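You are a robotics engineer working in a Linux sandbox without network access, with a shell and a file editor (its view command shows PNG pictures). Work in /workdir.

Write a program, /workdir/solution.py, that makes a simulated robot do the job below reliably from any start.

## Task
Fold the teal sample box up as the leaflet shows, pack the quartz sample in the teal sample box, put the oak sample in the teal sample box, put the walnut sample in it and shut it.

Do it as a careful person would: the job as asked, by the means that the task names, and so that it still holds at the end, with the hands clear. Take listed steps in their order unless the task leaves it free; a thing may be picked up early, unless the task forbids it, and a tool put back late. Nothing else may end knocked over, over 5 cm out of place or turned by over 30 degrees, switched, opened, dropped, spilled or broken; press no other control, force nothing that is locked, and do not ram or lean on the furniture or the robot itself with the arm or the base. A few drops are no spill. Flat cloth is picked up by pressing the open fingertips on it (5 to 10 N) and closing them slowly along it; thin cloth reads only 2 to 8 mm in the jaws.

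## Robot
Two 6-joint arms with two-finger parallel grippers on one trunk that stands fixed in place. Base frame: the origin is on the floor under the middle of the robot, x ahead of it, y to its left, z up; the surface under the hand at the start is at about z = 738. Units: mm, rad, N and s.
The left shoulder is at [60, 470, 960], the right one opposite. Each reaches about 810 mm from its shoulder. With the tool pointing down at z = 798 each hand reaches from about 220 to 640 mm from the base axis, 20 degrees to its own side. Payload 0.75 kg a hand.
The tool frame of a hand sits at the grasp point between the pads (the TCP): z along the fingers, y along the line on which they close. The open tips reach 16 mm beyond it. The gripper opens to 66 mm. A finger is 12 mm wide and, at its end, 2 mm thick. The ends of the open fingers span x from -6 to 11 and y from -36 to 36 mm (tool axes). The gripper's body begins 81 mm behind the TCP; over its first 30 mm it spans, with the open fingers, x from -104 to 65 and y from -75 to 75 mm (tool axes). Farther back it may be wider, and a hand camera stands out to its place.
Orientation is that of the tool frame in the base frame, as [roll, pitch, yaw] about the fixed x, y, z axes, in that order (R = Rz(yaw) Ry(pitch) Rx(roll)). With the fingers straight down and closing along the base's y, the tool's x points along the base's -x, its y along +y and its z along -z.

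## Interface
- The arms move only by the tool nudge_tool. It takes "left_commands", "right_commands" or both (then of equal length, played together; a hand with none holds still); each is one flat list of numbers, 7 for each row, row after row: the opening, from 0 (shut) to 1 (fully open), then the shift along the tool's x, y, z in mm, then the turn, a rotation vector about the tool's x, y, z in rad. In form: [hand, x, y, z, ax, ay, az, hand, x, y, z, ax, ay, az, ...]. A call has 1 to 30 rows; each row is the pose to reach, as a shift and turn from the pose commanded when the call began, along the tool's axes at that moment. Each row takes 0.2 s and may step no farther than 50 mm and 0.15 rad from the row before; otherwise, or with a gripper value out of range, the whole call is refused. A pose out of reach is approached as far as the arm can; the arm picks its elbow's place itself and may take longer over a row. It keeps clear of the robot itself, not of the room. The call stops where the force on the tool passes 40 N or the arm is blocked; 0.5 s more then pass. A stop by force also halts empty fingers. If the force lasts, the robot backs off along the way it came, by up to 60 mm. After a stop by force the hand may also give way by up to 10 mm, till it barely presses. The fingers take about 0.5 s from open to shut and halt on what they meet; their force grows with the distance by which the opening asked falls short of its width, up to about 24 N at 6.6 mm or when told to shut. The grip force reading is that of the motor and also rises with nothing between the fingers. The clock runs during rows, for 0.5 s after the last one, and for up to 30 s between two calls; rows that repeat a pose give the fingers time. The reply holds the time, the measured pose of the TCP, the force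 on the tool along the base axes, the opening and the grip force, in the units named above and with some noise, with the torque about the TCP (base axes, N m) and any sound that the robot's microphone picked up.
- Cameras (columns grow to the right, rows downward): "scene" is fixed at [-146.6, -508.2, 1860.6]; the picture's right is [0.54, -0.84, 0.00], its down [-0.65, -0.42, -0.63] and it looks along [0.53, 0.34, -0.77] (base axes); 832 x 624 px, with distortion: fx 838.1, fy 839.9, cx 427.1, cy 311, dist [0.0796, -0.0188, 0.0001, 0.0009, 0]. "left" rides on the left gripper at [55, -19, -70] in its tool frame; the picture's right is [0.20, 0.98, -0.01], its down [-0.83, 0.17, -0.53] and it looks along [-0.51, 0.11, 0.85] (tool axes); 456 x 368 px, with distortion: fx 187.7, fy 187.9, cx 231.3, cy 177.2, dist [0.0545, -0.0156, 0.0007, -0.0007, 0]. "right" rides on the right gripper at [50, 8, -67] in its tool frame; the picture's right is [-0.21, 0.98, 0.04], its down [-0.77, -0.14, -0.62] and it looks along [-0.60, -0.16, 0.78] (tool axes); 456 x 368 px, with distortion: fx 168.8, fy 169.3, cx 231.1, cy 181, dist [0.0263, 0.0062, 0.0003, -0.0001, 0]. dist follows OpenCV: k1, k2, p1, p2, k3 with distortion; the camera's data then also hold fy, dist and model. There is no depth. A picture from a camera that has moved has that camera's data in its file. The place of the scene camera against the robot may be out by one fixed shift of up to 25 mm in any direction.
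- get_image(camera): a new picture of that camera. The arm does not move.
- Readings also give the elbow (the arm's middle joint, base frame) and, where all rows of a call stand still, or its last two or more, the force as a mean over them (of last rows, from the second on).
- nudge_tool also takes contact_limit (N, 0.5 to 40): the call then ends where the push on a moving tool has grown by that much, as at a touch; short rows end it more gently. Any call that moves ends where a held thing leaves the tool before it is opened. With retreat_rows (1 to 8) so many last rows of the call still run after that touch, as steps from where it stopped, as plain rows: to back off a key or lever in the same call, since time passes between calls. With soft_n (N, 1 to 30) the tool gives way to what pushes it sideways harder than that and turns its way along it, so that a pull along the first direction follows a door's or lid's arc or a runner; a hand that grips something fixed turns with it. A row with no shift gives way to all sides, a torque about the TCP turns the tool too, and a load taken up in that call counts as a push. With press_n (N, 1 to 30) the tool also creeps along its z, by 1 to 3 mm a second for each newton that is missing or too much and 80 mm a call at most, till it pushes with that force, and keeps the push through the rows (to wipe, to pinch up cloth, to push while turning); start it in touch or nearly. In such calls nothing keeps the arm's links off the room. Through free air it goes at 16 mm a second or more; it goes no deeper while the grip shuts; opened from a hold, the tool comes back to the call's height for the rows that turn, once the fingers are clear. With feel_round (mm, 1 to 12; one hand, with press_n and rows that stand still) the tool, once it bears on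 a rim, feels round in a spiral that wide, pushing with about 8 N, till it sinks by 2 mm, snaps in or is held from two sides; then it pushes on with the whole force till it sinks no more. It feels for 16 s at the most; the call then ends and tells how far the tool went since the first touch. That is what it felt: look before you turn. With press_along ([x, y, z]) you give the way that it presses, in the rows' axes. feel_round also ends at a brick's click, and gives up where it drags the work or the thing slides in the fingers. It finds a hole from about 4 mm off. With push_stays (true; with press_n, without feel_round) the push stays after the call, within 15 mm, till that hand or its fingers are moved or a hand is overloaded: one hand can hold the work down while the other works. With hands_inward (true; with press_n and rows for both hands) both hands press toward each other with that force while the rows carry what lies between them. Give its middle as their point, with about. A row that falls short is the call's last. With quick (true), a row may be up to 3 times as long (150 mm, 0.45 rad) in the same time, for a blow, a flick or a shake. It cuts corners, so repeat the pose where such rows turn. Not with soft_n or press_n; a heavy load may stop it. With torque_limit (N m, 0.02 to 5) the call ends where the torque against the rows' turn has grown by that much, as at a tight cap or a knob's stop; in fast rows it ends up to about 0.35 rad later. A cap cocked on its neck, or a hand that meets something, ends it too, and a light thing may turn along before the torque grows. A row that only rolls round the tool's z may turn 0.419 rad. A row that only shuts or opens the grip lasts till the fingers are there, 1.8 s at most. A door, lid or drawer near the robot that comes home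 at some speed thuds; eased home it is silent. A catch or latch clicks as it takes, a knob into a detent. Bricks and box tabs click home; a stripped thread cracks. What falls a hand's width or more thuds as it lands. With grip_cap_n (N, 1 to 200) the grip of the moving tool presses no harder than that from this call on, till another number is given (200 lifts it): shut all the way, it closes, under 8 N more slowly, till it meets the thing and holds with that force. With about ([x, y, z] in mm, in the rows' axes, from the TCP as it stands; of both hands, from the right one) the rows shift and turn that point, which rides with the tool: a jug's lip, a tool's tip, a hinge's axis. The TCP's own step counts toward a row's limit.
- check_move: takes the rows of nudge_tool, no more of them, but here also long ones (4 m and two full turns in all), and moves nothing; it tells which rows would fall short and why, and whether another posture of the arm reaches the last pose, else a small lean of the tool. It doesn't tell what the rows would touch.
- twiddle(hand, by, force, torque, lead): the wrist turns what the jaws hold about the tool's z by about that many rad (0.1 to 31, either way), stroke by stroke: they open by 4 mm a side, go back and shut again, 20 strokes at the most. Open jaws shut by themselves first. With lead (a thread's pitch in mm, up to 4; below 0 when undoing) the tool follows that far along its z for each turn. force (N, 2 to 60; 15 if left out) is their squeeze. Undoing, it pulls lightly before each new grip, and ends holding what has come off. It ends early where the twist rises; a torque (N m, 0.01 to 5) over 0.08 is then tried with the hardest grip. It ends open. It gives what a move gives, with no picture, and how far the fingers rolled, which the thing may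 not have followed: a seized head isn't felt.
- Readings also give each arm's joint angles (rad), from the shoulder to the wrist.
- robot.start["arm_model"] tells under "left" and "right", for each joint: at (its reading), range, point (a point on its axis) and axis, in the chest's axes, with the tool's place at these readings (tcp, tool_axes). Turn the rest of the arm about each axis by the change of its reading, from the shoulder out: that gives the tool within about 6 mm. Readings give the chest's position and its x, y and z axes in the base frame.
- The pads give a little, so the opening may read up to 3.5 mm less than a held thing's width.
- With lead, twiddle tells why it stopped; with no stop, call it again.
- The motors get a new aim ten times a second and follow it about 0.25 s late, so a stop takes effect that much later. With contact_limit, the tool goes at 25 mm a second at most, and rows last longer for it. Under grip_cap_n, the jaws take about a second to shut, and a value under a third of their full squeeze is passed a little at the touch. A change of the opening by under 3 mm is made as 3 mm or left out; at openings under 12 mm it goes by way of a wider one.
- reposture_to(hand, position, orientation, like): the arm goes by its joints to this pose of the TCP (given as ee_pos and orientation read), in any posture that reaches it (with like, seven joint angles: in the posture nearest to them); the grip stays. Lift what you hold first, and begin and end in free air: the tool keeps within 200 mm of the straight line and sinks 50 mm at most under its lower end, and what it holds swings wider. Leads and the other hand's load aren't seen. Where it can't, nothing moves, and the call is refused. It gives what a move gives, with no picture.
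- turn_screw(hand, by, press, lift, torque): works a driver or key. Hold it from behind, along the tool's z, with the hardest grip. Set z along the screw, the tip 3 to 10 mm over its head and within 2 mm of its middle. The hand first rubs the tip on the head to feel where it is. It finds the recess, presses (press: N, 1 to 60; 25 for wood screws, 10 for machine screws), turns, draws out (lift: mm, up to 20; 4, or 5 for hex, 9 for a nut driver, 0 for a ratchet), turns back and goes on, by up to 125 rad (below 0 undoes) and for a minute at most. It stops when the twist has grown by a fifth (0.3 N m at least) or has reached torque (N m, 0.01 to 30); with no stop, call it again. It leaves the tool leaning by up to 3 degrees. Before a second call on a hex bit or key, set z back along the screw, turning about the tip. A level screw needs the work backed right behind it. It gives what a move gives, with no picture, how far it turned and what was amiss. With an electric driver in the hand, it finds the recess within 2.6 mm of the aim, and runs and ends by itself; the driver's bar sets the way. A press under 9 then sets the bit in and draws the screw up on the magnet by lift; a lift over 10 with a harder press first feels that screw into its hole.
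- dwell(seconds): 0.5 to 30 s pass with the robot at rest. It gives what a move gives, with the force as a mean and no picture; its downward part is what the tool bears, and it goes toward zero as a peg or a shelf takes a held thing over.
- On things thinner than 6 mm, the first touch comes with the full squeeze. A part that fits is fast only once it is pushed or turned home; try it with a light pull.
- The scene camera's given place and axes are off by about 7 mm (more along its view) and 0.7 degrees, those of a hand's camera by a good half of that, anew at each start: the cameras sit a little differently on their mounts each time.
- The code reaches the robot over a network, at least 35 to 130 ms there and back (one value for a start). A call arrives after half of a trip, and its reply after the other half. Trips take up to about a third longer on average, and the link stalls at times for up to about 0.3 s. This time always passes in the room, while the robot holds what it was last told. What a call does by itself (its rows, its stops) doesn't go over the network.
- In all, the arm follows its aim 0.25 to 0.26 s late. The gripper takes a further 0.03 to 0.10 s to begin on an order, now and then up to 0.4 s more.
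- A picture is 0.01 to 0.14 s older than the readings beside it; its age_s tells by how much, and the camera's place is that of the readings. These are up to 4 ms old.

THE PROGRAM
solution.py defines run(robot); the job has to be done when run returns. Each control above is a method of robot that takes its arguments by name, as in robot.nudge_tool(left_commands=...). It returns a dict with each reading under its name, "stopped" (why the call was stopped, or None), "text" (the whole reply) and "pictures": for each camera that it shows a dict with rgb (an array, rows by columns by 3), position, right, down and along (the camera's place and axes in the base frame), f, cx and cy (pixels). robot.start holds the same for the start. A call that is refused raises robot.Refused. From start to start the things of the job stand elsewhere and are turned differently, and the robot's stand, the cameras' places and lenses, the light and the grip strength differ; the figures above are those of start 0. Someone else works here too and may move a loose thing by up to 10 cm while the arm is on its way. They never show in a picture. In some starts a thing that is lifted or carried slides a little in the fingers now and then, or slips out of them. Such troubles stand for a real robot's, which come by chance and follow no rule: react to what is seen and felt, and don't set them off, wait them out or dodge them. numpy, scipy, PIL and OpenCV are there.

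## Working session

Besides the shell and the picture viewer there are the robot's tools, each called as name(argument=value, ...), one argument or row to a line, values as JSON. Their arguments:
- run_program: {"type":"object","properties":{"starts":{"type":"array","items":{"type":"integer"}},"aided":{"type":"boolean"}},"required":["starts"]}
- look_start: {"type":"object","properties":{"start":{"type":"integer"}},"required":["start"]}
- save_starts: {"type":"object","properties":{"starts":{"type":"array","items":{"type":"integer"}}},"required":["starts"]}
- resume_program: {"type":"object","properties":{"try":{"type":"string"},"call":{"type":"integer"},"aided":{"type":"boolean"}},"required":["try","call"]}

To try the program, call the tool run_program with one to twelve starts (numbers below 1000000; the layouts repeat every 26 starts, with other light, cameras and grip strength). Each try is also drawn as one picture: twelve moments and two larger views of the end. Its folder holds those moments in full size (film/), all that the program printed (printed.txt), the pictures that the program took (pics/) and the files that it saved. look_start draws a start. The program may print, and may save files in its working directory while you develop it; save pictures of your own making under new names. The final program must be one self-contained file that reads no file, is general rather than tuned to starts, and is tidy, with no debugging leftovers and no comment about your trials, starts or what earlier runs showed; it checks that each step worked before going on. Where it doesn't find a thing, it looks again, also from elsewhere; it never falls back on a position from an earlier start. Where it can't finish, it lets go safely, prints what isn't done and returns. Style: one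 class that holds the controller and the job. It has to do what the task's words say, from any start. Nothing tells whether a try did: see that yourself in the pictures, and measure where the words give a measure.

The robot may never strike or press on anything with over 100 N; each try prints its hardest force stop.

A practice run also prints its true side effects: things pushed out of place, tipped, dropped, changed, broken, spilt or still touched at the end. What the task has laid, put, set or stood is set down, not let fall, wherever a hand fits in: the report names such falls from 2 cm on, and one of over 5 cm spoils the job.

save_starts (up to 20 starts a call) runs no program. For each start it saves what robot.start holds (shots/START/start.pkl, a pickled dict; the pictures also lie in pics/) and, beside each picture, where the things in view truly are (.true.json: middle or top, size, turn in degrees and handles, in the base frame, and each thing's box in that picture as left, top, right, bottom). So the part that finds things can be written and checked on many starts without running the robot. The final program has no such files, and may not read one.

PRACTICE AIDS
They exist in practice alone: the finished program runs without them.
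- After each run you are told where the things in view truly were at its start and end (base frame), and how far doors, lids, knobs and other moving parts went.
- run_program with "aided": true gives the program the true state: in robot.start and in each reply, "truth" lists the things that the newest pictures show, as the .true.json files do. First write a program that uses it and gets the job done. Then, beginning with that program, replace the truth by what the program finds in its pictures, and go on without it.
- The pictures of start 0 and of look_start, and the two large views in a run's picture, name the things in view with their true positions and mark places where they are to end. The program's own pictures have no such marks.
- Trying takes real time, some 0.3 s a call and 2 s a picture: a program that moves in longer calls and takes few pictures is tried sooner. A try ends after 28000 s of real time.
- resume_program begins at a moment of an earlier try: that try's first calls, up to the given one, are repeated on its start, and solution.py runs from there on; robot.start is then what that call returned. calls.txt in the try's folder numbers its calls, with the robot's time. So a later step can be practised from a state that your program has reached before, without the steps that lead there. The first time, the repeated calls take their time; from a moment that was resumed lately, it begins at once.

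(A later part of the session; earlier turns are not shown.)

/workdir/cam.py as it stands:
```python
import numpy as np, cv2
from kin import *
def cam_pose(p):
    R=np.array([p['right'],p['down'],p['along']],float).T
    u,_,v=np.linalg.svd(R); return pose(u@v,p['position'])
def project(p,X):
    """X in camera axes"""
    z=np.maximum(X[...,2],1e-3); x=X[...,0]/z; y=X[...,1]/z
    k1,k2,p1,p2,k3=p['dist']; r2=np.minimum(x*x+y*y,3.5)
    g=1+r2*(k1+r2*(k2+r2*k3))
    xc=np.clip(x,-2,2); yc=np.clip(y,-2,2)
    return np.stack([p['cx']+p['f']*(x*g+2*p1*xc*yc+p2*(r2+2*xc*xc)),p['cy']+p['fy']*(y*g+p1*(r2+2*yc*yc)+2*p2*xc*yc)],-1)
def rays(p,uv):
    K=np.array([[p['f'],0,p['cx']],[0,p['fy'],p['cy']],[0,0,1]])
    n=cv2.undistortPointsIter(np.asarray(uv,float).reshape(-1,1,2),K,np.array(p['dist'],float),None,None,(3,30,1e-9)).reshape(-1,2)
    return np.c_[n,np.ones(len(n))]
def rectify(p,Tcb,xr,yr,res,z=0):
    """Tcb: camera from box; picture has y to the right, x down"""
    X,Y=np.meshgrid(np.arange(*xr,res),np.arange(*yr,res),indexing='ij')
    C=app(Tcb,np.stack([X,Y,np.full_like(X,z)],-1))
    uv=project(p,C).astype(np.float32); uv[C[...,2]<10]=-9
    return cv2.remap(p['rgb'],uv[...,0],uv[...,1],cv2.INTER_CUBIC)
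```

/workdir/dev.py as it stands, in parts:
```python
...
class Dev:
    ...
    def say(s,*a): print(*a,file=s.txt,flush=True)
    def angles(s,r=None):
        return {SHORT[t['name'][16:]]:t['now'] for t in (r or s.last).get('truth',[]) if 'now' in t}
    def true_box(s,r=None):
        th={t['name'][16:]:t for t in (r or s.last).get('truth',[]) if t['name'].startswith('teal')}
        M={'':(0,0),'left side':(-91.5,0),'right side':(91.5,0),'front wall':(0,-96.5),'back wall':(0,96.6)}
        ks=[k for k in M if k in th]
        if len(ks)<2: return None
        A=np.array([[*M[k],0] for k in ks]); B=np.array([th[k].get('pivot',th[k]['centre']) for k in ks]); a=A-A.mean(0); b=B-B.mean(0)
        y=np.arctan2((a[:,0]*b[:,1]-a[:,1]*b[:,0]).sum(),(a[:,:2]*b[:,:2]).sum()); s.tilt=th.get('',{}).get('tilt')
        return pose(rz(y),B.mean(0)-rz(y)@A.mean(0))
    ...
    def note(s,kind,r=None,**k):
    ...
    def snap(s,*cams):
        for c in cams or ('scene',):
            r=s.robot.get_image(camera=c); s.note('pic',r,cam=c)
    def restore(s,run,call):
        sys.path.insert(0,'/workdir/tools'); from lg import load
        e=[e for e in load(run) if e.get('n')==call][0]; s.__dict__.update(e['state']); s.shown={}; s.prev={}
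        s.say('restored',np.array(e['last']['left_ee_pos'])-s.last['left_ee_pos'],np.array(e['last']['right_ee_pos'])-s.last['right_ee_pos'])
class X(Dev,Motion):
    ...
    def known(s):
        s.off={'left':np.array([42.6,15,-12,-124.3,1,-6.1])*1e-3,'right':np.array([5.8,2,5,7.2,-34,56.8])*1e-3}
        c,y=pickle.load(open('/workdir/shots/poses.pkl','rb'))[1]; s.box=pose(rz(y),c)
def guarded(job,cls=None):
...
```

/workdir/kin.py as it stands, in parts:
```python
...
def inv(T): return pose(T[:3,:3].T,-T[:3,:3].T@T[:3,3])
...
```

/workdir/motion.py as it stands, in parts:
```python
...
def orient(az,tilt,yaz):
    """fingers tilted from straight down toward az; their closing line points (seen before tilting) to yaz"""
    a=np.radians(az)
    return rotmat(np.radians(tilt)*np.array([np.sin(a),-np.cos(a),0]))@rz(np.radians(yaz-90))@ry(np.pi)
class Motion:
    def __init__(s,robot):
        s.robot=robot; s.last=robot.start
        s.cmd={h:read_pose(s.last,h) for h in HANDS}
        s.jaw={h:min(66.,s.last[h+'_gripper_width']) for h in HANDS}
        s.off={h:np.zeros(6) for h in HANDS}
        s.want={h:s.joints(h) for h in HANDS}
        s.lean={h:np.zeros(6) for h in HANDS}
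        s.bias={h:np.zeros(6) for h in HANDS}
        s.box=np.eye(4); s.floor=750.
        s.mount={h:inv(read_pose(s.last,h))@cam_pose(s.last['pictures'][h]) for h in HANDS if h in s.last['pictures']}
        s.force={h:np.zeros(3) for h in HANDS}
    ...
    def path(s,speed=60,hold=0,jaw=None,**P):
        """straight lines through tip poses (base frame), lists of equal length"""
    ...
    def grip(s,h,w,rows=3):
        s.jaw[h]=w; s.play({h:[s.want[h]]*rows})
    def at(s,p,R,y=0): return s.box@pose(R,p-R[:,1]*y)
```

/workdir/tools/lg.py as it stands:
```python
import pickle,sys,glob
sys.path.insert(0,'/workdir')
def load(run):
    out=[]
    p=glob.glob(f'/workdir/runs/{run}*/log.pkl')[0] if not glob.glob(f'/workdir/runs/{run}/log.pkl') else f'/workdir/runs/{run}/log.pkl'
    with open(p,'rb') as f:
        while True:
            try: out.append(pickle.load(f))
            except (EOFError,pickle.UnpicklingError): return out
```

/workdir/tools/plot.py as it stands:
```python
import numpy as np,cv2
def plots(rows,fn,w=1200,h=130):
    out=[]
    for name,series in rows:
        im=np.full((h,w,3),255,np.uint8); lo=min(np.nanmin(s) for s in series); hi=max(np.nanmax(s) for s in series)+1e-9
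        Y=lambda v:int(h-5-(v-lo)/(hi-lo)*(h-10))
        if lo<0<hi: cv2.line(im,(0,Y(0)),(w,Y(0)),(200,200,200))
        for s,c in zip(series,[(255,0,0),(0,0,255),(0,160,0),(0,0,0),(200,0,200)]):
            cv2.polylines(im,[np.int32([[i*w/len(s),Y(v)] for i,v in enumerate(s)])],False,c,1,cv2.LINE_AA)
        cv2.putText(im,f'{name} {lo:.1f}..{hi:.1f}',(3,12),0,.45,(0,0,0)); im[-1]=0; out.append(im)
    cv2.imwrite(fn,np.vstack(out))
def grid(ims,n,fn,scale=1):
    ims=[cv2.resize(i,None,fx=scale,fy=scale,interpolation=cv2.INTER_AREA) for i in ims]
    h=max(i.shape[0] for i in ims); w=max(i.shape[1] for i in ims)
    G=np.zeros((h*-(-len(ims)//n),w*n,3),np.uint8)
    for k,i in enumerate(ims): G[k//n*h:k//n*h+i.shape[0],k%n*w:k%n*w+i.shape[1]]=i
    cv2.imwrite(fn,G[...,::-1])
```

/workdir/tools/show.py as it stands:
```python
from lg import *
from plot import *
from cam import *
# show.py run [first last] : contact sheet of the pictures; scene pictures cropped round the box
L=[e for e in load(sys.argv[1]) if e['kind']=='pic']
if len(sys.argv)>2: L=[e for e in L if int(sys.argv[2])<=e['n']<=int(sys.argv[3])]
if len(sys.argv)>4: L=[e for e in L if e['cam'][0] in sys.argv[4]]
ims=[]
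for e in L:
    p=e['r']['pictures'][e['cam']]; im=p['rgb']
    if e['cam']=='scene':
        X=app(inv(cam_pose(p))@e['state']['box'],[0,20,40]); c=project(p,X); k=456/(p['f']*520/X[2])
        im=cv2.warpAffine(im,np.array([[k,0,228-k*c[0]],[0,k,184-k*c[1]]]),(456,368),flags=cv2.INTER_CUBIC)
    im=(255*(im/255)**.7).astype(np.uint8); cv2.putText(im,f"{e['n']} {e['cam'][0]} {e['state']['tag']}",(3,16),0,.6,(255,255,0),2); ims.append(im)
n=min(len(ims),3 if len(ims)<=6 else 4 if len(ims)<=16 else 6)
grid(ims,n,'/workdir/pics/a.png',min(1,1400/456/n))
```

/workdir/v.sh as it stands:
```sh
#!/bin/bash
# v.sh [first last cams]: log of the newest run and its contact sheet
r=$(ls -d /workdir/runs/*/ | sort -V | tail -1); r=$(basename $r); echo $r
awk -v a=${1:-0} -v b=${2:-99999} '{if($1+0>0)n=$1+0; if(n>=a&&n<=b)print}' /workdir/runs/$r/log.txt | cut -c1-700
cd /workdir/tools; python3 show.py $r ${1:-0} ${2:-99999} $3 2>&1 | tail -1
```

resume_program(
  try="017_start1",
  call=77,
  aided=true,
)

```text
start 1: the program ran to its end; ended at 185 s after 35 calls; force stops 0; side effects: sample box is still touched; picture: runs/018_start1/film.png
truly, at the start (base frame, mm): teal sample box middle [433.0, 4.0, 744.0], turned 10.0 degrees; quartz sample middle [353.0, -285.0, 752.0], turned 177.0 degrees; teal sample box inside top [433.0, 6.0, 745.0], turned 10.0 degrees; oak sample middle [490.0, -388.0, 752.0], turned 115.0 degrees; walnut sample middle [369.0, -420.0, 752.0], turned -111.0 degrees; teal sample box left side middle [317.0, -16.0, 744.0], turned to 0.0 degrees (shut 90.0, open 0.0); teal sample box left back ear middle [296.0, 104.0, 744.0], turned to 0.0 degrees (shut 90.0, open 0.0); teal sample box back wall middle [412.0, 125.0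, 744.0], turned to -0.0 degrees (shut 90.0, open 0.0); teal sample box left front ear middle [339.0, -137.0, 744.0], turned to -0.0 degrees (shut 90.0, open 0.0); teal sample box front wall middle [454.0, -116.0, 744.0], turned to -0.0 degrees (shut 90.0, open 0.0); teal sample box right side middle [548.0, 25.0, 744.0], turned to 0.0 degrees (shut 90.0, open 0.0); teal sample box wall top middle [459.0, -145.0, 744.0], turned to -0.0 degrees (shut 90.0, open 0.0); teal sample box right back ear middle [527.0, 144.0, 744.0], turned to 0.0 degrees (shut 90.0, open 0.0); teal sample box left lid wing middle [285.0, 225.0, 744.0], turned to 0.0 degrees (shut 90.0, open 0.0); teal sample box lid middle [391.0, 240.0, 744.0], turned to 0.0 degrees (shut 90.0, open 0.0); teal sample box inner wall middle [464.0, -173.0, 744.0], turned to 0.0 degrees (shut 90.0, open 0.0)
truly, at the end (base frame, mm): teal sample box middle [435.0, 3.0, 744.0], turned 10.0 degrees; quartz sample middle [353.0, -285.0, 752.0], turned 177.0 degrees; teal sample box inside top [434.0, 4.0, 745.0], turned 10.0 degrees; oak sample middle [490.0, -388.0, 752.0], turned 115.0 degrees; walnut sample middle [369.0, -420.0, 752.0], turned -111.0 degrees; teal sample box left front ear middle [340.0, -137.0, 753.0], turned to 18.6 degrees (shut 90.0, open 0.0); teal sample box left side middle [319.0, -17.0, 744.0], turned to 0.0 degrees (shut 90.0, open 0.0); teal sample box left back ear middle [299.0, 103.0, 744.0], turned to 0.0 degrees (shut 90.0, open 0.0); teal sample box back wall middle [414.0, 123.0, 744.0], turned to 0.0 degrees (shut 90.0, open 0.0); teal sample box front wall middle [456.0, -118.0, 744.0], turned to -0.0 degrees (shut 90.0, open 0.0); teal sample box wall top middle [461.0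, -146.0, 744.0], turned to -0.0 degrees (shut 90.0, open 0.0); teal sample box inner wall middle [466.0, -174.0, 744.0], turned to -0.0 degrees (shut 90.0, open 0.0); teal sample box right side middle [550.0, 23.0, 744.0], turned to 0.0 degrees (shut 90.0, open 0.0); teal sample box left lid wing middle [287.0, 223.0, 744.0], turned to 0.0 degrees (shut 90.0, open 0.0); teal sample box right back ear middle [529.0, 143.0, 744.0], turned to 0.0 degrees (shut 90.0, open 0.0); teal sample box lid middle [394.0, 238.0, 744.0], turned to -0.0 degrees (shut 90.0, open 0.0)
truly, parts that move: teal sample box left side turns from 90 (shut) to 0 (open) degrees: 0 at the start, 0 to 0.1 on the way, 0 at the end; teal sample box left back ear turns from 90 (shut) to 0 (open) degrees: 0 at the start, 0 to 0 on the way, 0 at the end; teal sample box back wall turns from 90 (shut) to 0 (open) degrees: -0 at the start, -0 to -0 on the way, 0 at the end; teal sample box left front ear turns from 90 (shut) to 0 (open) degrees: -0 at the start, -0 to 46 on the way, 18.6 at the end; teal sample box front wall turns from 90 (shut) to 0 (open) degrees: -0 at the start, -0 to -0 on the way, -0 at the end; teal sample box right side turns from 90 (shut) to 0 (open) degrees: 0 at the start, 0 to 0 on the way, 0 at the end; teal sample box wall top turns from 90 (shut) to 0 (open) degrees: -0 at the start, -0 to -0 on the way, -0 at the end; teal sample box right back ear turns from 90 (shut) to 0 (open) degrees: 0 at the start, 0 to 0 on the way, 0 at the end
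```

```bash
cd /workdir && ./v.sh
```

```text
018_start1
restored [0. 0. 0.] [0.2 0.2 0.1]
82 60 0 18.7 [-3.4, -4.0, -0.8] -> 18.7 18.7 0.0
85 75 0 18.7 [-4.2, -5.6, 1.7] -> 18.7 18.7 0.0
88 90 0 18.7 [-4.7, -6.2, 1.4] -> 18.7 18.7 0.0
91 90 15 18.7 [-4.1, -5.0, 1.2] -> 18.7 18.7 0.0
94 105 0 18.7 [-4.3, -5.9, 1.6] -> 18.7 18.7 0.0
97 120 0 18.7 [-4.4, -5.9, 1.1] -> 18.7 18.7 0.0
100 135 0 18.7 [-4.7, -6.8, 2.6] -> 18.7 18.7 0.0
103 150 0 18.6 [-3.1, -4.6, 2.2] -> 18.6 18.6 0.0
106 165 0 18.6 [-0.1, 1.4, 2.2] -> 18.6 18.6 0.0
110 165 15 18.6 [0.1, 1.3, 3.5] -> 18.6 18.6 0.0
```

```bash
cd /workdir && cat > solution.py <<'E'
import sys; sys.path.insert(0,'/workdir')
from dev import *
@guarded
def run(s):
    s.restore('017',77); at=s.at; s.quiet=True
    s.snap('scene')
    def f(a,r=48):
        t=np.radians(a); return at(np.array([-115,-93-r*np.cos(t)-2*np.sin(t),r*np.sin(t)-2*np.cos(t)]),orient(90,20,90),-34)
    cur=40
    s.path(right=[f(43,57)],speed=20); s.force['right']=np.zeros(3); s.path(right=[f(40)],speed=20)
    for amax,hold in ((60,0),(75,0),(90,0),(90,15),(105,0),(120,0),(135,0),(150,0),(165,0),(165,15)):
        s.path(right=[f(a) for a in np.linspace(cur,amax,10)],speed=60,hold=hold); A=s.angles(); F=s.last['right_ft_force']
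        cur=20
        s.path(right=[f(a) for a in np.linspace(amax,cur,10)],speed=80); B=s.angles()
        s.grip('right',66,10)
        s.say(s.calls,amax,hold,A['Lfe'],F,'->',B['Lfe'],s.angles()['Lfe'],B['Ls'])
    s.snap('scene','right')
E
```

```text
(no output)
```

resume_program(
  try="017_start1",
  call=77,
  aided=true,
)

```text
start 1: the program ran to its end; ended at 114 s after 11 calls; force stops 1, the hardest at 41 N; side effects: sample box is still touched; picture: runs/019_start1/film.png
truly, at the start (base frame, mm): teal sample box middle [433.0, 4.0, 744.0], turned 10.0 degrees; quartz sample middle [353.0, -285.0, 752.0], turned 177.0 degrees; teal sample box inside top [433.0, 6.0, 745.0], turned 10.0 degrees; oak sample middle [490.0, -388.0, 752.0], turned 115.0 degrees; walnut sample middle [369.0, -420.0, 752.0], turned -111.0 degrees; teal sample box left side middle [317.0, -16.0, 744.0], turned to 0.0 degrees (shut 90.0, open 0.0); teal sample box left back ear middle [296.0, 104.0, 744.0], turned to 0.0 degrees (shut 90.0, open 0.0); teal sample box back wall middle [412.0, 125.0, 744.0], turned to -0.0 degrees (shut 90.0, open 0.0); teal sample box left front ear middle [339.0, -137.0, 744.0], turned to -0.0 degrees (shut 90.0, open 0.0); teal sample box front wall middle [454.0, -116.0, 744.0], turned to -0.0 degrees (shut 90.0, open 0.0); teal sample box right side middle [548.0, 25.0, 744.0], turned to 0.0 degrees (shut 90.0, open 0.0); teal sample box wall top middle [459.0, -145.0, 744.0], turned to -0.0 degrees (shut 90.0, open 0.0); teal sample box right back ear middle [527.0, 144.0, 744.0], turned to 0.0 degrees (shut 90.0, open 0.0); teal sample box left lid wing middle [285.0, 225.0, 744.0], turned to 0.0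 degrees (shut 90.0, open 0.0); teal sample box lid middle [391.0, 240.0, 744.0], turned to 0.0 degrees (shut 90.0, open 0.0); teal sample box inner wall middle [464.0, -173.0, 744.0], turned to 0.0 degrees (shut 90.0, open 0.0)
truly, at the end (base frame, mm): teal sample box middle [437.0, 5.0, 744.0], turned 10.0 degrees; quartz sample middle [353.0, -285.0, 752.0], turned 177.0 degrees; teal sample box inside top [437.0, 7.0, 745.0], turned 10.0 degrees; oak sample middle [490.0, -388.0, 752.0], turned 115.0 degrees; walnut sample middle [369.0, -420.0, 752.0], turned -111.0 degrees; teal sample box left front ear middle [343.0, -130.0, 762.0], turned to 37.1 degrees (shut 90.0, open 0.0); teal sample box left side middle [322.0, -16.0, 744.0], turned to 0.4 degrees (shut 90.0, open 0.0); teal sample box left back ear middle [300.0, 104.0, 744.0], turned to 0.0 degrees (shut 90.0, open 0.0); teal sample box back wall middle [415.0, 126.0, 744.0], turned to 0.0 degrees (shut 90.0, open 0.0); teal sample box front wall middle [459.0, -115.0, 744.0], turned to 0.0 degrees (shut 90.0, open 0.0); teal sample box wall top middle [464.0, -143.0, 744.0], turned to -0.0 degrees (shut 90.0, open 0.0); teal sample box inner wall middle [469.0, -171.0, 744.0], turned to -0.0 degrees (shut 90.0, open 0.0); teal sample box right side middle [552.0, 27.0, 744.0], turned to 0.0 degrees (shut 90.0, open 0.0); teal sample box left lid wing middle [288.0, 225.0, 744.0], turned to 0.0 degrees (shut 90.0, open 0.0); teal sample box right back ear middle [530.0, 146.0, 744.0], turned to 0.0 degrees (shut 90.0, open 0.0); teal sample box lid middle [394.0, 241.0, 744.0], turned to -0.0 degrees (shut 90.0, open 0.0)
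truly, parts that move: teal sample box left side turns from 90 (shut) to 0 (open) degrees: 0 at the start, 0 to 0.4 on the way, 0.4 at the end; teal sample box left back ear turns from 90 (shut) to 0 (open) degrees: 0 at the start, 0 to 0 on the way, 0 at the end; teal sample box back wall turns from 90 (shut) to 0 (open) degrees: -0 at the start, -0 to -0 on the way, 0 at the end; teal sample box left front ear turns from 90 (shut) to 0 (open) degrees: -0 at the start, -0 to 53.3 on the way, 37.1 at the end; teal sample box front wall turns from 90 (shut) to 0 (open) degrees: -0 at the start, -0 to -0 on the way, 0 at the end; teal sample box right side turns from 90 (shut) to 0 (open) degrees: 0 at the start, 0 to 0 on the way, 0 at the end; teal sample box wall top turns from 90 (shut) to 0 (open) degrees: -0 at the start, -0 to -0 on the way, -0 at the end; teal sample box right back ear turns from 90 (shut) to 0 (open) degrees: 0 at the start, 0 to 0 on the way, 0 at the end
```

```bash
cd /workdir && ./v.sh
```

```text
019_start1
restored [0. 0. 0.] [0.2 0.2 0.1]
83 60 0 44.8 [-8.2, -18.3, 9.7] -> 12.5 12.5 0.0
86 75 0 53.3 [-13.5, -25.6, 23.0] -> 13.1 12.8 0.0
87  R(-109 -90 63.9|0 0 0|w66 F2) Lfe=42 !stopped in row 10 (right hand): the force on the tool passed its limit at 41 N (the readings are from after the stop); the commanded pose is now the measured one
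9999 EXC Halt('stopped in row 10 (right hand): the force on the tool passed its limit at 41 N (the readings are from after the stop); the commanded pose is now the measured one') [('run', 12), ('path', 108), ('play', 93)]
```

```bash
cd /workdir && cat > solution.py <<'E'
import sys; sys.path.insert(0,'/workdir')
from dev import *
@guarded
def run(s):
    s.restore('017',77); at=s.at; s.quiet=True
    s.snap('scene')
    def f(a,r=48):
        t=np.radians(a); return at(np.array([-115,-93-r*np.cos(t)-2*np.sin(t),r*np.sin(t)-2*np.cos(t)]),orient(90,20,90),-34)
    cur=12
    s.force['right']=np.zeros(3); s.path(right=[f(45,72),f(25,72),f(8,72),f(12)],speed=60)
    for amax,hold in ((45,0),(60,0),(75,0),(90,0),(90,15),(105,0),(120,0),(135,0),(150,0),(165,0),(165,15)):
        s.path(right=[f(a) for a in np.linspace(cur,amax,10)],speed=60,hold=hold); A=s.angles(); F=s.last['right_ft_force']
        cur=max(12,amax-70)
        s.path(right=[f(a) for a in np.linspace(amax,cur,10)],speed=80); B=s.angles()
        s.grip('right',66,10)
        s.say(s.calls,amax,hold,A['Lfe'],F,'->',B['Lfe'],s.angles()['Lfe'],B['Ls'])
    s.snap('scene','right')
E
```

```text
(no output)
```

resume_program(
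  try="017_start1",
  call=77,
  aided=true,
)

```text
start 1: the program ran to its end; ended at 188 s after 37 calls; force stops 0; side effects: sample box is still touched; picture: runs/020_start1/film.png
truly, at the start (base frame, mm): teal sample box middle [433.0, 4.0, 744.0], turned 10.0 degrees; quartz sample middle [353.0, -285.0, 752.0], turned 177.0 degrees; teal sample box inside top [433.0, 6.0, 745.0], turned 10.0 degrees; oak sample middle [490.0, -388.0, 752.0], turned 115.0 degrees; walnut sample middle [369.0, -420.0, 752.0], turned -111.0 degrees; teal sample box left side middle [317.0, -16.0, 744.0], turned to 0.0 degrees (shut 90.0, open 0.0); teal sample box left back ear middle [296.0, 104.0, 744.0], turned to 0.0 degrees (shut 90.0, open 0.0); teal sample box back wall middle [412.0, 125.0, 744.0], turned to -0.0 degrees (shut 90.0, open 0.0); teal sample box left front ear middle [339.0, -137.0, 744.0], turned to -0.0 degrees (shut 90.0, open 0.0); teal sample box front wall middle [454.0, -116.0, 744.0], turned to -0.0 degrees (shut 90.0, open 0.0); teal sample box right side middle [548.0, 25.0, 744.0], turned to 0.0 degrees (shut 90.0, open 0.0); teal sample box wall top middle [459.0, -145.0, 744.0], turned to -0.0 degrees (shut 90.0, open 0.0); teal sample box right back ear middle [527.0, 144.0, 744.0], turned to 0.0 degrees (shut 90.0, open 0.0); teal sample box left lid wing middle [285.0, 225.0, 744.0], turned to 0.0 degrees (shut 90.0, open 0.0); teal sample box lid middle [391.0, 240.0, 744.0], turned to 0.0 degrees (shut 90.0, open 0.0); teal sample box inner wall middle [464.0, -173.0, 744.0], turned to 0.0 degrees (shut 90.0, open 0.0)
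truly, at the end (base frame, mm): teal sample box middle [435.0, 3.0, 744.0], turned 10.0 degrees; quartz sample middle [353.0, -285.0, 752.0], turned 177.0 degrees; teal sample box inside top [435.0, 4.0, 745.0], turned 10.0 degrees; oak sample middle [490.0, -388.0, 752.0], turned 115.0 degrees; walnut sample middle [369.0, -420.0, 752.0], turned -111.0 degrees; teal sample box left front ear middle [335.0, -105.0, 773.0], turned to 97.8 degrees (shut 90.0, open 0.0); teal sample box left side middle [319.0, -17.0, 744.0], turned to 0.0 degrees (shut 90.0, open 0.0); teal sample box left back ear middle [299.0, 103.0, 744.0], turned to 0.0 degrees (shut 90.0, open 0.0); teal sample box back wall middle [414.0, 123.0, 744.0], turned to 0.0 degrees (shut 90.0, open 0.0); teal sample box front wall middle [456.0, -118.0, 744.0], turned to -0.0 degrees (shut 90.0, open 0.0); teal sample box wall top middle [461.0, -146.0, 744.0], turned to -0.0 degrees (shut 90.0, open 0.0); teal sample box inner wall middle [466.0, -174.0, 744.0], turned to -0.0 degrees (shut 90.0, open 0.0); teal sample box right side middle [550.0, 23.0, 744.0], turned to 0.0 degrees (shut 90.0, open 0.0); teal sample box left lid wing middle [288.0, 223.0, 744.0], turned to 0.0 degrees (shut 90.0, open 0.0); teal sample box right back ear middle [529.0, 143.0, 744.0], turned to 0.0 degrees (shut 90.0, open 0.0); teal sample box lid middle [394.0, 239.0, 744.0], turned to -0.0 degrees (shut 90.0, open 0.0)
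truly, parts that move: teal sample box left side turns from 90 (shut) to 0 (open) degrees: 0 at the start, 0 to 0.2 on the way, 0 at the end; teal sample box left back ear turns from 90 (shut) to 0 (open) degrees: 0 at the start, 0 to 0 on the way, 0 at the end; teal sample box back wall turns from 90 (shut) to 0 (open) degrees: -0 at the start, -0 to -0 on the way, 0 at the end; teal sample box left front ear turns from 90 (shut) to 0 (open) degrees: -0 at the start, -0 to 169.2 on the way, 97.8 at the end; teal sample box front wall turns from 90 (shut) to 0 (open) degrees: -0 at the start, -0 to -0 on the way, -0 at the end; teal sample box right side turns from 90 (shut) to 0 (open) degrees: 0 at the start, 0 to 0 on the way, 0 at the end; teal sample box wall top turns from 90 (shut) to 0 (open) degrees: -0 at the start, -0 to -0 on the way, -0 at the end; teal sample box right back ear turns from 90 (shut) to 0 (open) degrees: 0 at the start, 0 to 0 on the way, 0 at the end
```

```bash
cd /workdir && ./v.sh
```

```text
020_start1
restored [0. 0. 0.] [0.2 0.2 0.1]
82 45 0 46.8 [-0.2, -1.0, -6.0] -> 24.1 24.1 0.1
85 60 0 58.9 [1.1, -0.9, -5.0] -> 27.3 27.3 0.1
88 75 0 72.7 [-4.9, -6.7, 1.6] -> 34.5 34.5 0.1
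91 90 0 87.0 [-4.5, -5.7, 1.4] -> 42.0 42.0 0.1
94 90 15 87.6 [-4.8, -6.1, 1.8] -> 48.3 48.3 0.2
97 105 0 102.5 [-4.5, -5.0, 2.2] -> 52.3 52.3 0.0
100 120 0 118.2 [-4.5, -6.3, 0.7] -> 59.1 59.1 0.0
103 135 0 133.9 [-4.4, -5.6, 1.9] -> 67.8 67.8 0.0
106 150 0 149.8 [-4.9, -7.1, 1.2] -> 78.0 78.0 0.0
109 165 0 165.1 [0.8, 0.8, 3.5] -> 93.4 93.4 0.0
112 165 15 169.2 [1.5, 1.0, 2.7] -> 98.0 97.8 0.0
```

```bash
cd /workdir
cat > tools/top.py <<'E'
from lg import *
from plot import *
from cam import *
P=pickle.load(open('/workdir/shots/poses.pkl','rb')); ims=[]
for k in map(int,sys.argv[1:]):
    r=pickle.load(open(f'/workdir/shots/{k}/start.pkl','rb')); p=r['pictures']['scene']
    res=4; im=rectify(p,inv(cam_pose(p)),(0,1000),(-760,760),res,P[k][0][2])
    im=(255*(im/255)**.7).astype(np.uint8); f=lambda x,y:(int((y+760)/res),int(x/res))
    cv2.line(im,f(185,-600),f(185,600),(255,0,0),1)
    for y in (470,-470): cv2.circle(im,f(60,y),int(595/res),(0,0,255),1)
    cv2.rectangle(im,f(420-143,-207),f(420+143,373),(255,0,255),1)
    im=np.ascontiguousarray(im[::-1,::-1]); cv2.putText(im,str(k),(3,18),0,.6,(255,255,0),2); ims.append(im)
grid(ims,4,'/workdir/pics/a.png',1)
E
cd tools && python3 top.py $(seq 0 15)
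```

```text
(no output)
```

View /workdir/pics/a.png

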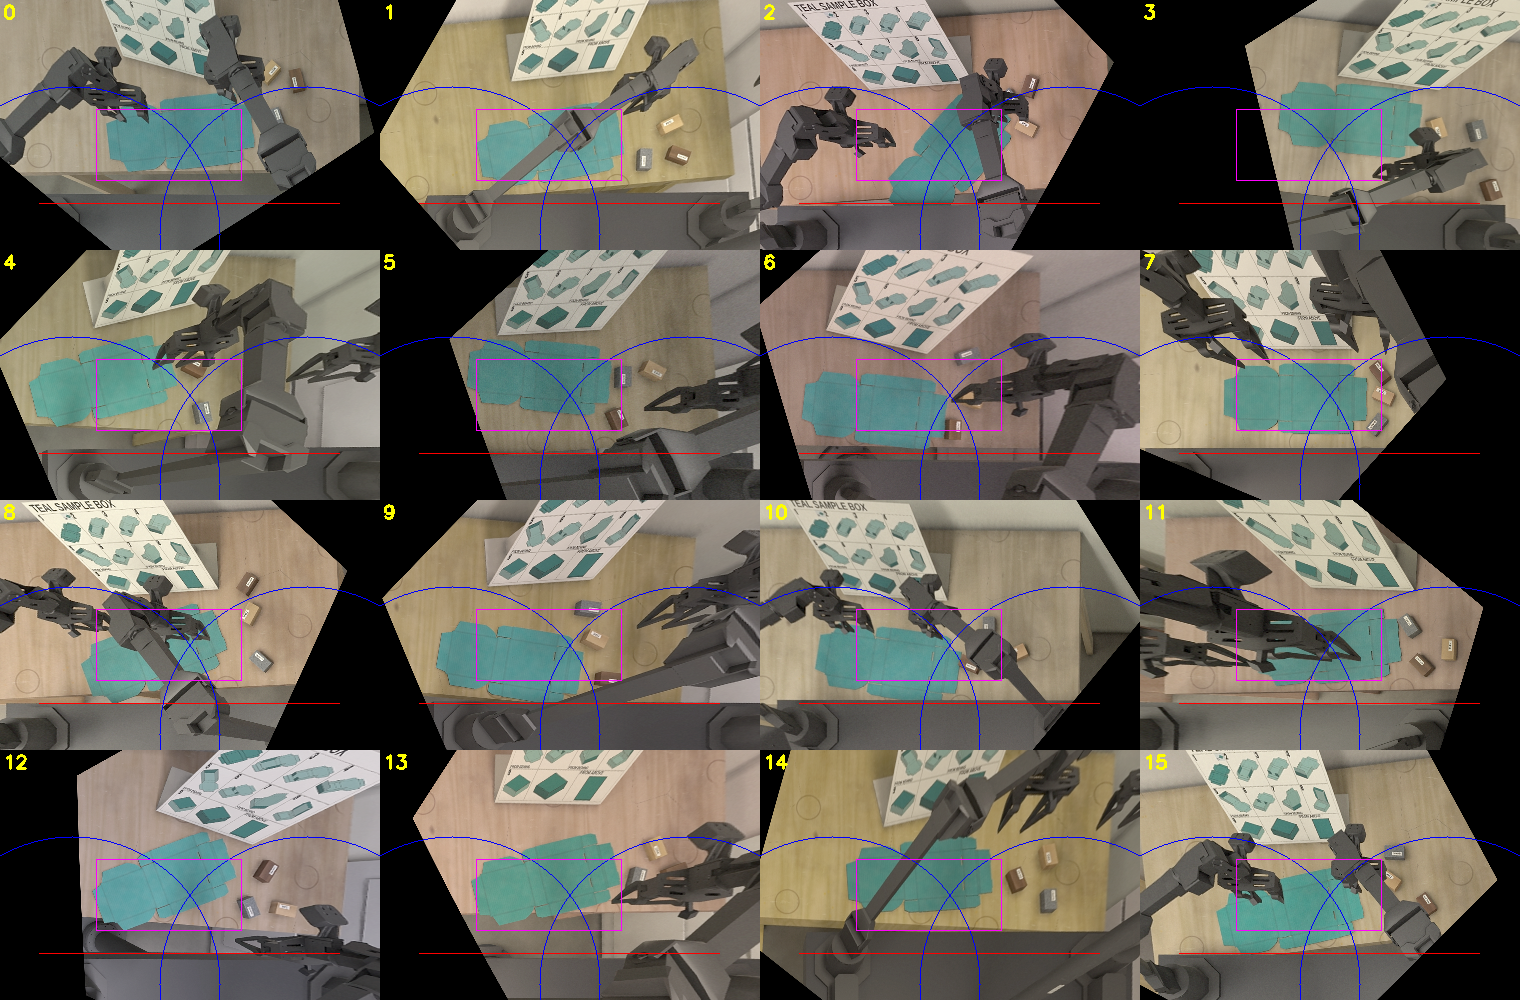

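```bash
cd /workdir/tools && python3 top.py $(seq 16 25)
```

```text
(no output)
```

View /workdir/pics/a.png

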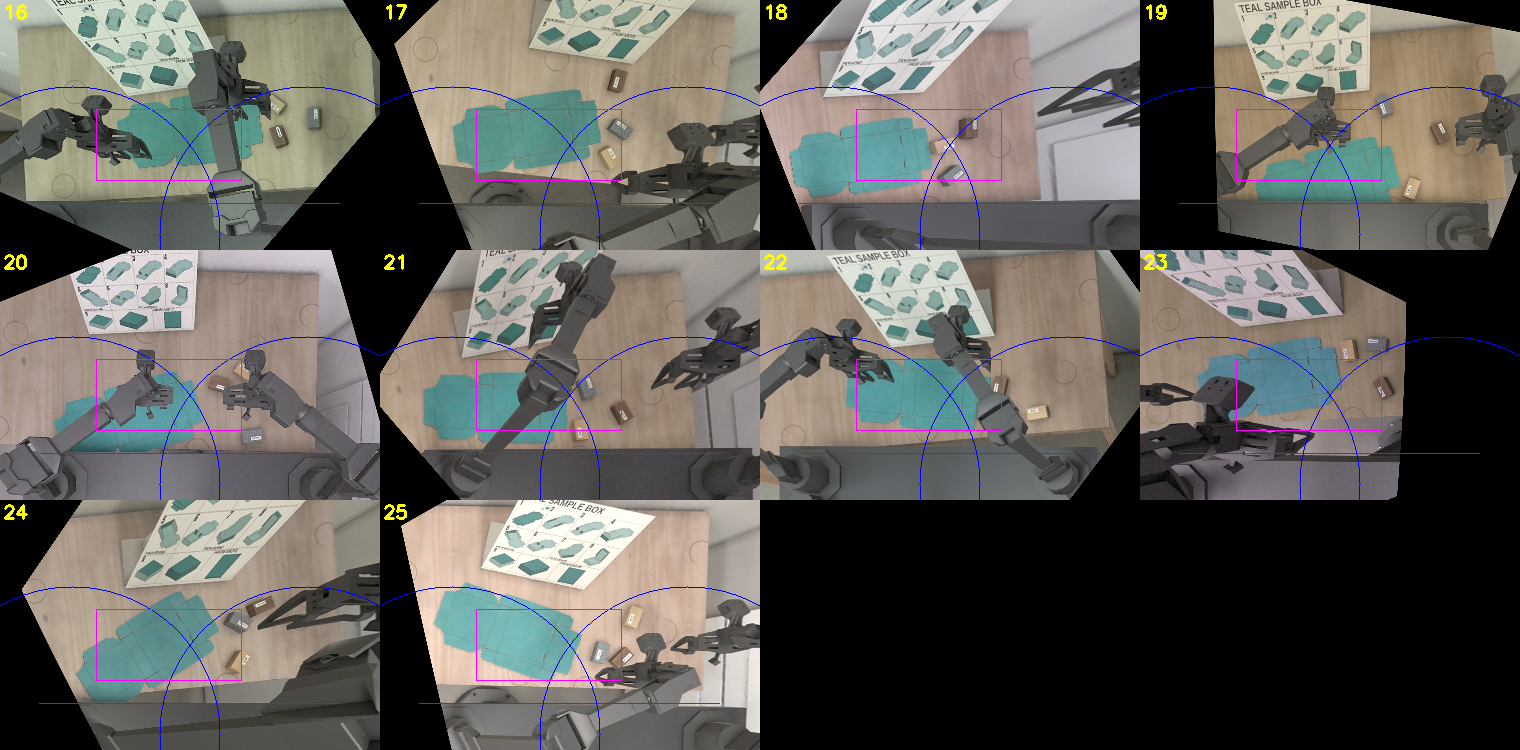

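```bash
cd /workdir
cat > solution.py <<'E'
import sys; sys.path.insert(0,'/workdir')
from dev import *
@guarded
def run(s):
    s.restore('020',112); at=s.at; s.quiet=True
    s.snap('scene'); s.box=s.true_box()
    def f(a,r=48,d=2):
        t=np.radians(a); return at(np.array([-115,-93-r*np.cos(t)-d*np.sin(t),r*np.sin(t)-d*np.cos(t)]),orient(90,20,90),-34)
    go=lambda a,b,**k:s.path(right=[f(x) for x in np.linspace(a,b,10)],speed=60,**k)
    e=lambda:s.angles()['Lfe']
    go(95,40); o=[e()]
    for t in (3,10,30): s.last=s.robot.dwell(seconds=t); s.note('move'); o.append(e())
    s.say(s.calls,o)
    for amax,hold in ((170,0),(170,0),(170,10),(182,0),(190,5)):
        go(40,amax); o=[e()]
        if hold: s.last=s.robot.dwell(seconds=hold); s.note('move')
        o+=[e(),s.last['right_ft_force']]; go(amax,40); o.append(e())
        s.last=s.robot.dwell(seconds=5); s.note('move'); o.append(e()); s.say(s.calls,amax,hold,o)
    s.path(right=[f(40,75),f(90,80),f(130,75),f(135,58)])
    cur=135
    for amin in (70,50,30):
        s.path(right=[f(x,58,-4) for x in np.linspace(cur,amin,10)]); o=[e()]
        s.path(right=[f(x,58,-4) for x in np.linspace(amin,cur,10)]); s.say(s.calls,'back',amin,o,e())
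    s.snap('scene','right')
E
```

```text
(no output)
```

resume_program(
  try="020_start1",
  call=112,
  aided=true,
)

```text
start 1: the program ran to its end; ended at 307 s after 20 calls; force stops 1, the hardest at 40 N; side effects: sample box is still touched; sample box left front ear is still touched; picture: runs/021_start1/film.png
truly, at the start (base frame, mm): teal sample box middle [433.0, 4.0, 744.0], turned 10.0 degrees; quartz sample middle [353.0, -285.0, 752.0], turned 177.0 degrees; teal sample box inside top [433.0, 6.0, 745.0], turned 10.0 degrees; oak sample middle [490.0, -388.0, 752.0], turned 115.0 degrees; walnut sample middle [369.0, -420.0, 752.0], turned -111.0 degrees; teal sample box left side middle [317.0, -16.0, 744.0], turned to 0.0 degrees (shut 90.0, open 0.0); teal sample box left back ear middle [296.0, 104.0, 744.0], turned to 0.0 degrees (shut 90.0, open 0.0); teal sample box back wall middle [412.0, 125.0, 744.0], turned to -0.0 degrees (shut 90.0, open 0.0); teal sample box left front ear middle [339.0, -137.0, 744.0], turned to -0.0 degrees (shut 90.0, open 0.0); teal sample box front wall middle [454.0, -116.0, 744.0], turned to -0.0 degrees (shut 90.0, open 0.0); teal sample box right side middle [548.0, 25.0, 744.0], turned to 0.0 degrees (shut 90.0, open 0.0); teal sample box wall top middle [459.0, -145.0, 744.0], turned to -0.0 degrees (shut 90.0, open 0.0); teal sample box right back ear middle [527.0, 144.0, 744.0], turned to 0.0 degrees (shut 90.0, open 0.0); teal sample box left lid wing middle [285.0, 225.0, 744.0], turned to 0.0 degrees (shut 90.0, open 0.0); teal sample box lid middle [391.0, 240.0, 744.0], turned to 0.0 degrees (shut 90.0, open 0.0); teal sample box inner wall middle [464.0, -173.0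, 744.0], turned to 0.0 degrees (shut 90.0, open 0.0)
truly, at the end (base frame, mm): teal sample box middle [435.0, 3.0, 744.0], turned 10.0 degrees; quartz sample middle [353.0, -285.0, 752.0], turned 177.0 degrees; teal sample box inside top [435.0, 5.0, 745.0], turned 10.0 degrees; walnut sample middle [369.0, -420.0, 752.0], turned -111.0 degrees; teal sample box left side middle [320.0, -17.0, 744.0], turned to -0.0 degrees (shut 90.0, open 0.0); teal sample box left front ear middle [331.0, -80.0, 748.0], turned to 172.0 degrees (shut 90.0, open 0.0); teal sample box left back ear middle [299.0, 103.0, 744.0], turned to 0.2 degrees (shut 90.0, open 0.0); teal sample box back wall middle [414.0, 124.0, 744.0], turned to 0.0 degrees (shut 90.0, open 0.0); teal sample box front wall middle [456.0, -117.0, 744.0], turned to 0.0 degrees (shut 90.0, open 0.0); teal sample box wall top middle [461.0, -146.0, 744.0], turned to -0.0 degrees (shut 90.0, open 0.0); teal sample box right side middle [551.0, 23.0, 744.0], turned to -0.0 degrees (shut 90.0, open 0.0); teal sample box inner wall middle [466.0, -174.0, 744.0], turned to -0.0 degrees (shut 90.0, open 0.0); teal sample box left lid wing middle [288.0, 224.0, 744.0], turned to 0.0 degrees (shut 90.0, open 0.0); teal sample box right back ear middle [529.0, 143.0, 744.0], turned to 0.0 degrees (shut 90.0, open 0.0); teal sample box lid middle [394.0, 239.0, 744.0], turned to -0.0 degrees (shut 90.0, open 0.0); teal sample box right front ear middle [571.0, -97.0, 744.0], turned to -0.0 degrees (shut 90.0, open 0.0)
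truly, parts that move: teal sample box left side turns from 90 (shut) to 0 (open) degrees: 0 at the start, 0 to 0.2 on the way, -0 at the end; teal sample box left back ear turns from 90 (shut) to 0 (open) degrees: 0 at the start, 0 to 0.2 on the way, 0.2 at the end; teal sample box back wall turns from 90 (shut) to 0 (open) degrees: -0 at the start, -0 to -0 on the way, 0 at the end; teal sample box left front ear turns from 90 (shut) to 0 (open) degrees: -0 at the start, -0 to 172 on the way, 172 at the end; teal sample box front wall turns from 90 (shut) to 0 (open) degrees: -0 at the start, -0 to -0 on the way, 0 at the end; teal sample box right side turns from 90 (shut) to 0 (open) degrees: 0 at the start, 0 to 0 on the way, -0 at the end; teal sample box wall top turns from 90 (shut) to 0 (open) degrees: -0 at the start, -0 to -0 on the way, -0 at the end; teal sample box right back ear turns from 90 (shut) to 0 (open) degrees: 0 at the start, 0 to 0 on the way, 0 at the end
```

```bash
cd /workdir && ./v.sh
```

```text
021_start1
restored [0. 0. 0.] [ 0.1 -0.1  0.3]
117 [97.8, 97.8, 97.8, 97.8]
120 170 0 [172.0, 172.0, [1.7, -0.1, 5.1], 99.7, 99.7]
123 170 0 [172.0, 172.0, [1.1, -1.9, 7.1], 100.9, 100.9]
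127 170 10 [172.0, 172.0, [2.4, -1.1, 9.8], 103.8, 103.8]
130 182 0 [172.0, 172.0, [-6.3, -15.6, 23.3], 103.8, 103.8]
131  R(-116 -17 18.9|0 0 0|w66 F4) Lfe=172 !stopped in row 19 (right hand): the force on the tool passed its limit at 40 N (the readings are from after the stop); the commanded pose is now the measured one
9999 EXC Halt('stopped in row 19 (right hand): the force on the tool passed its limit at 40 N (the readings are from after the stop); the commanded pose is now the measured one') [('run', 15), ('<lambda>', 9), ('path', 108), ('play', 93)]
```

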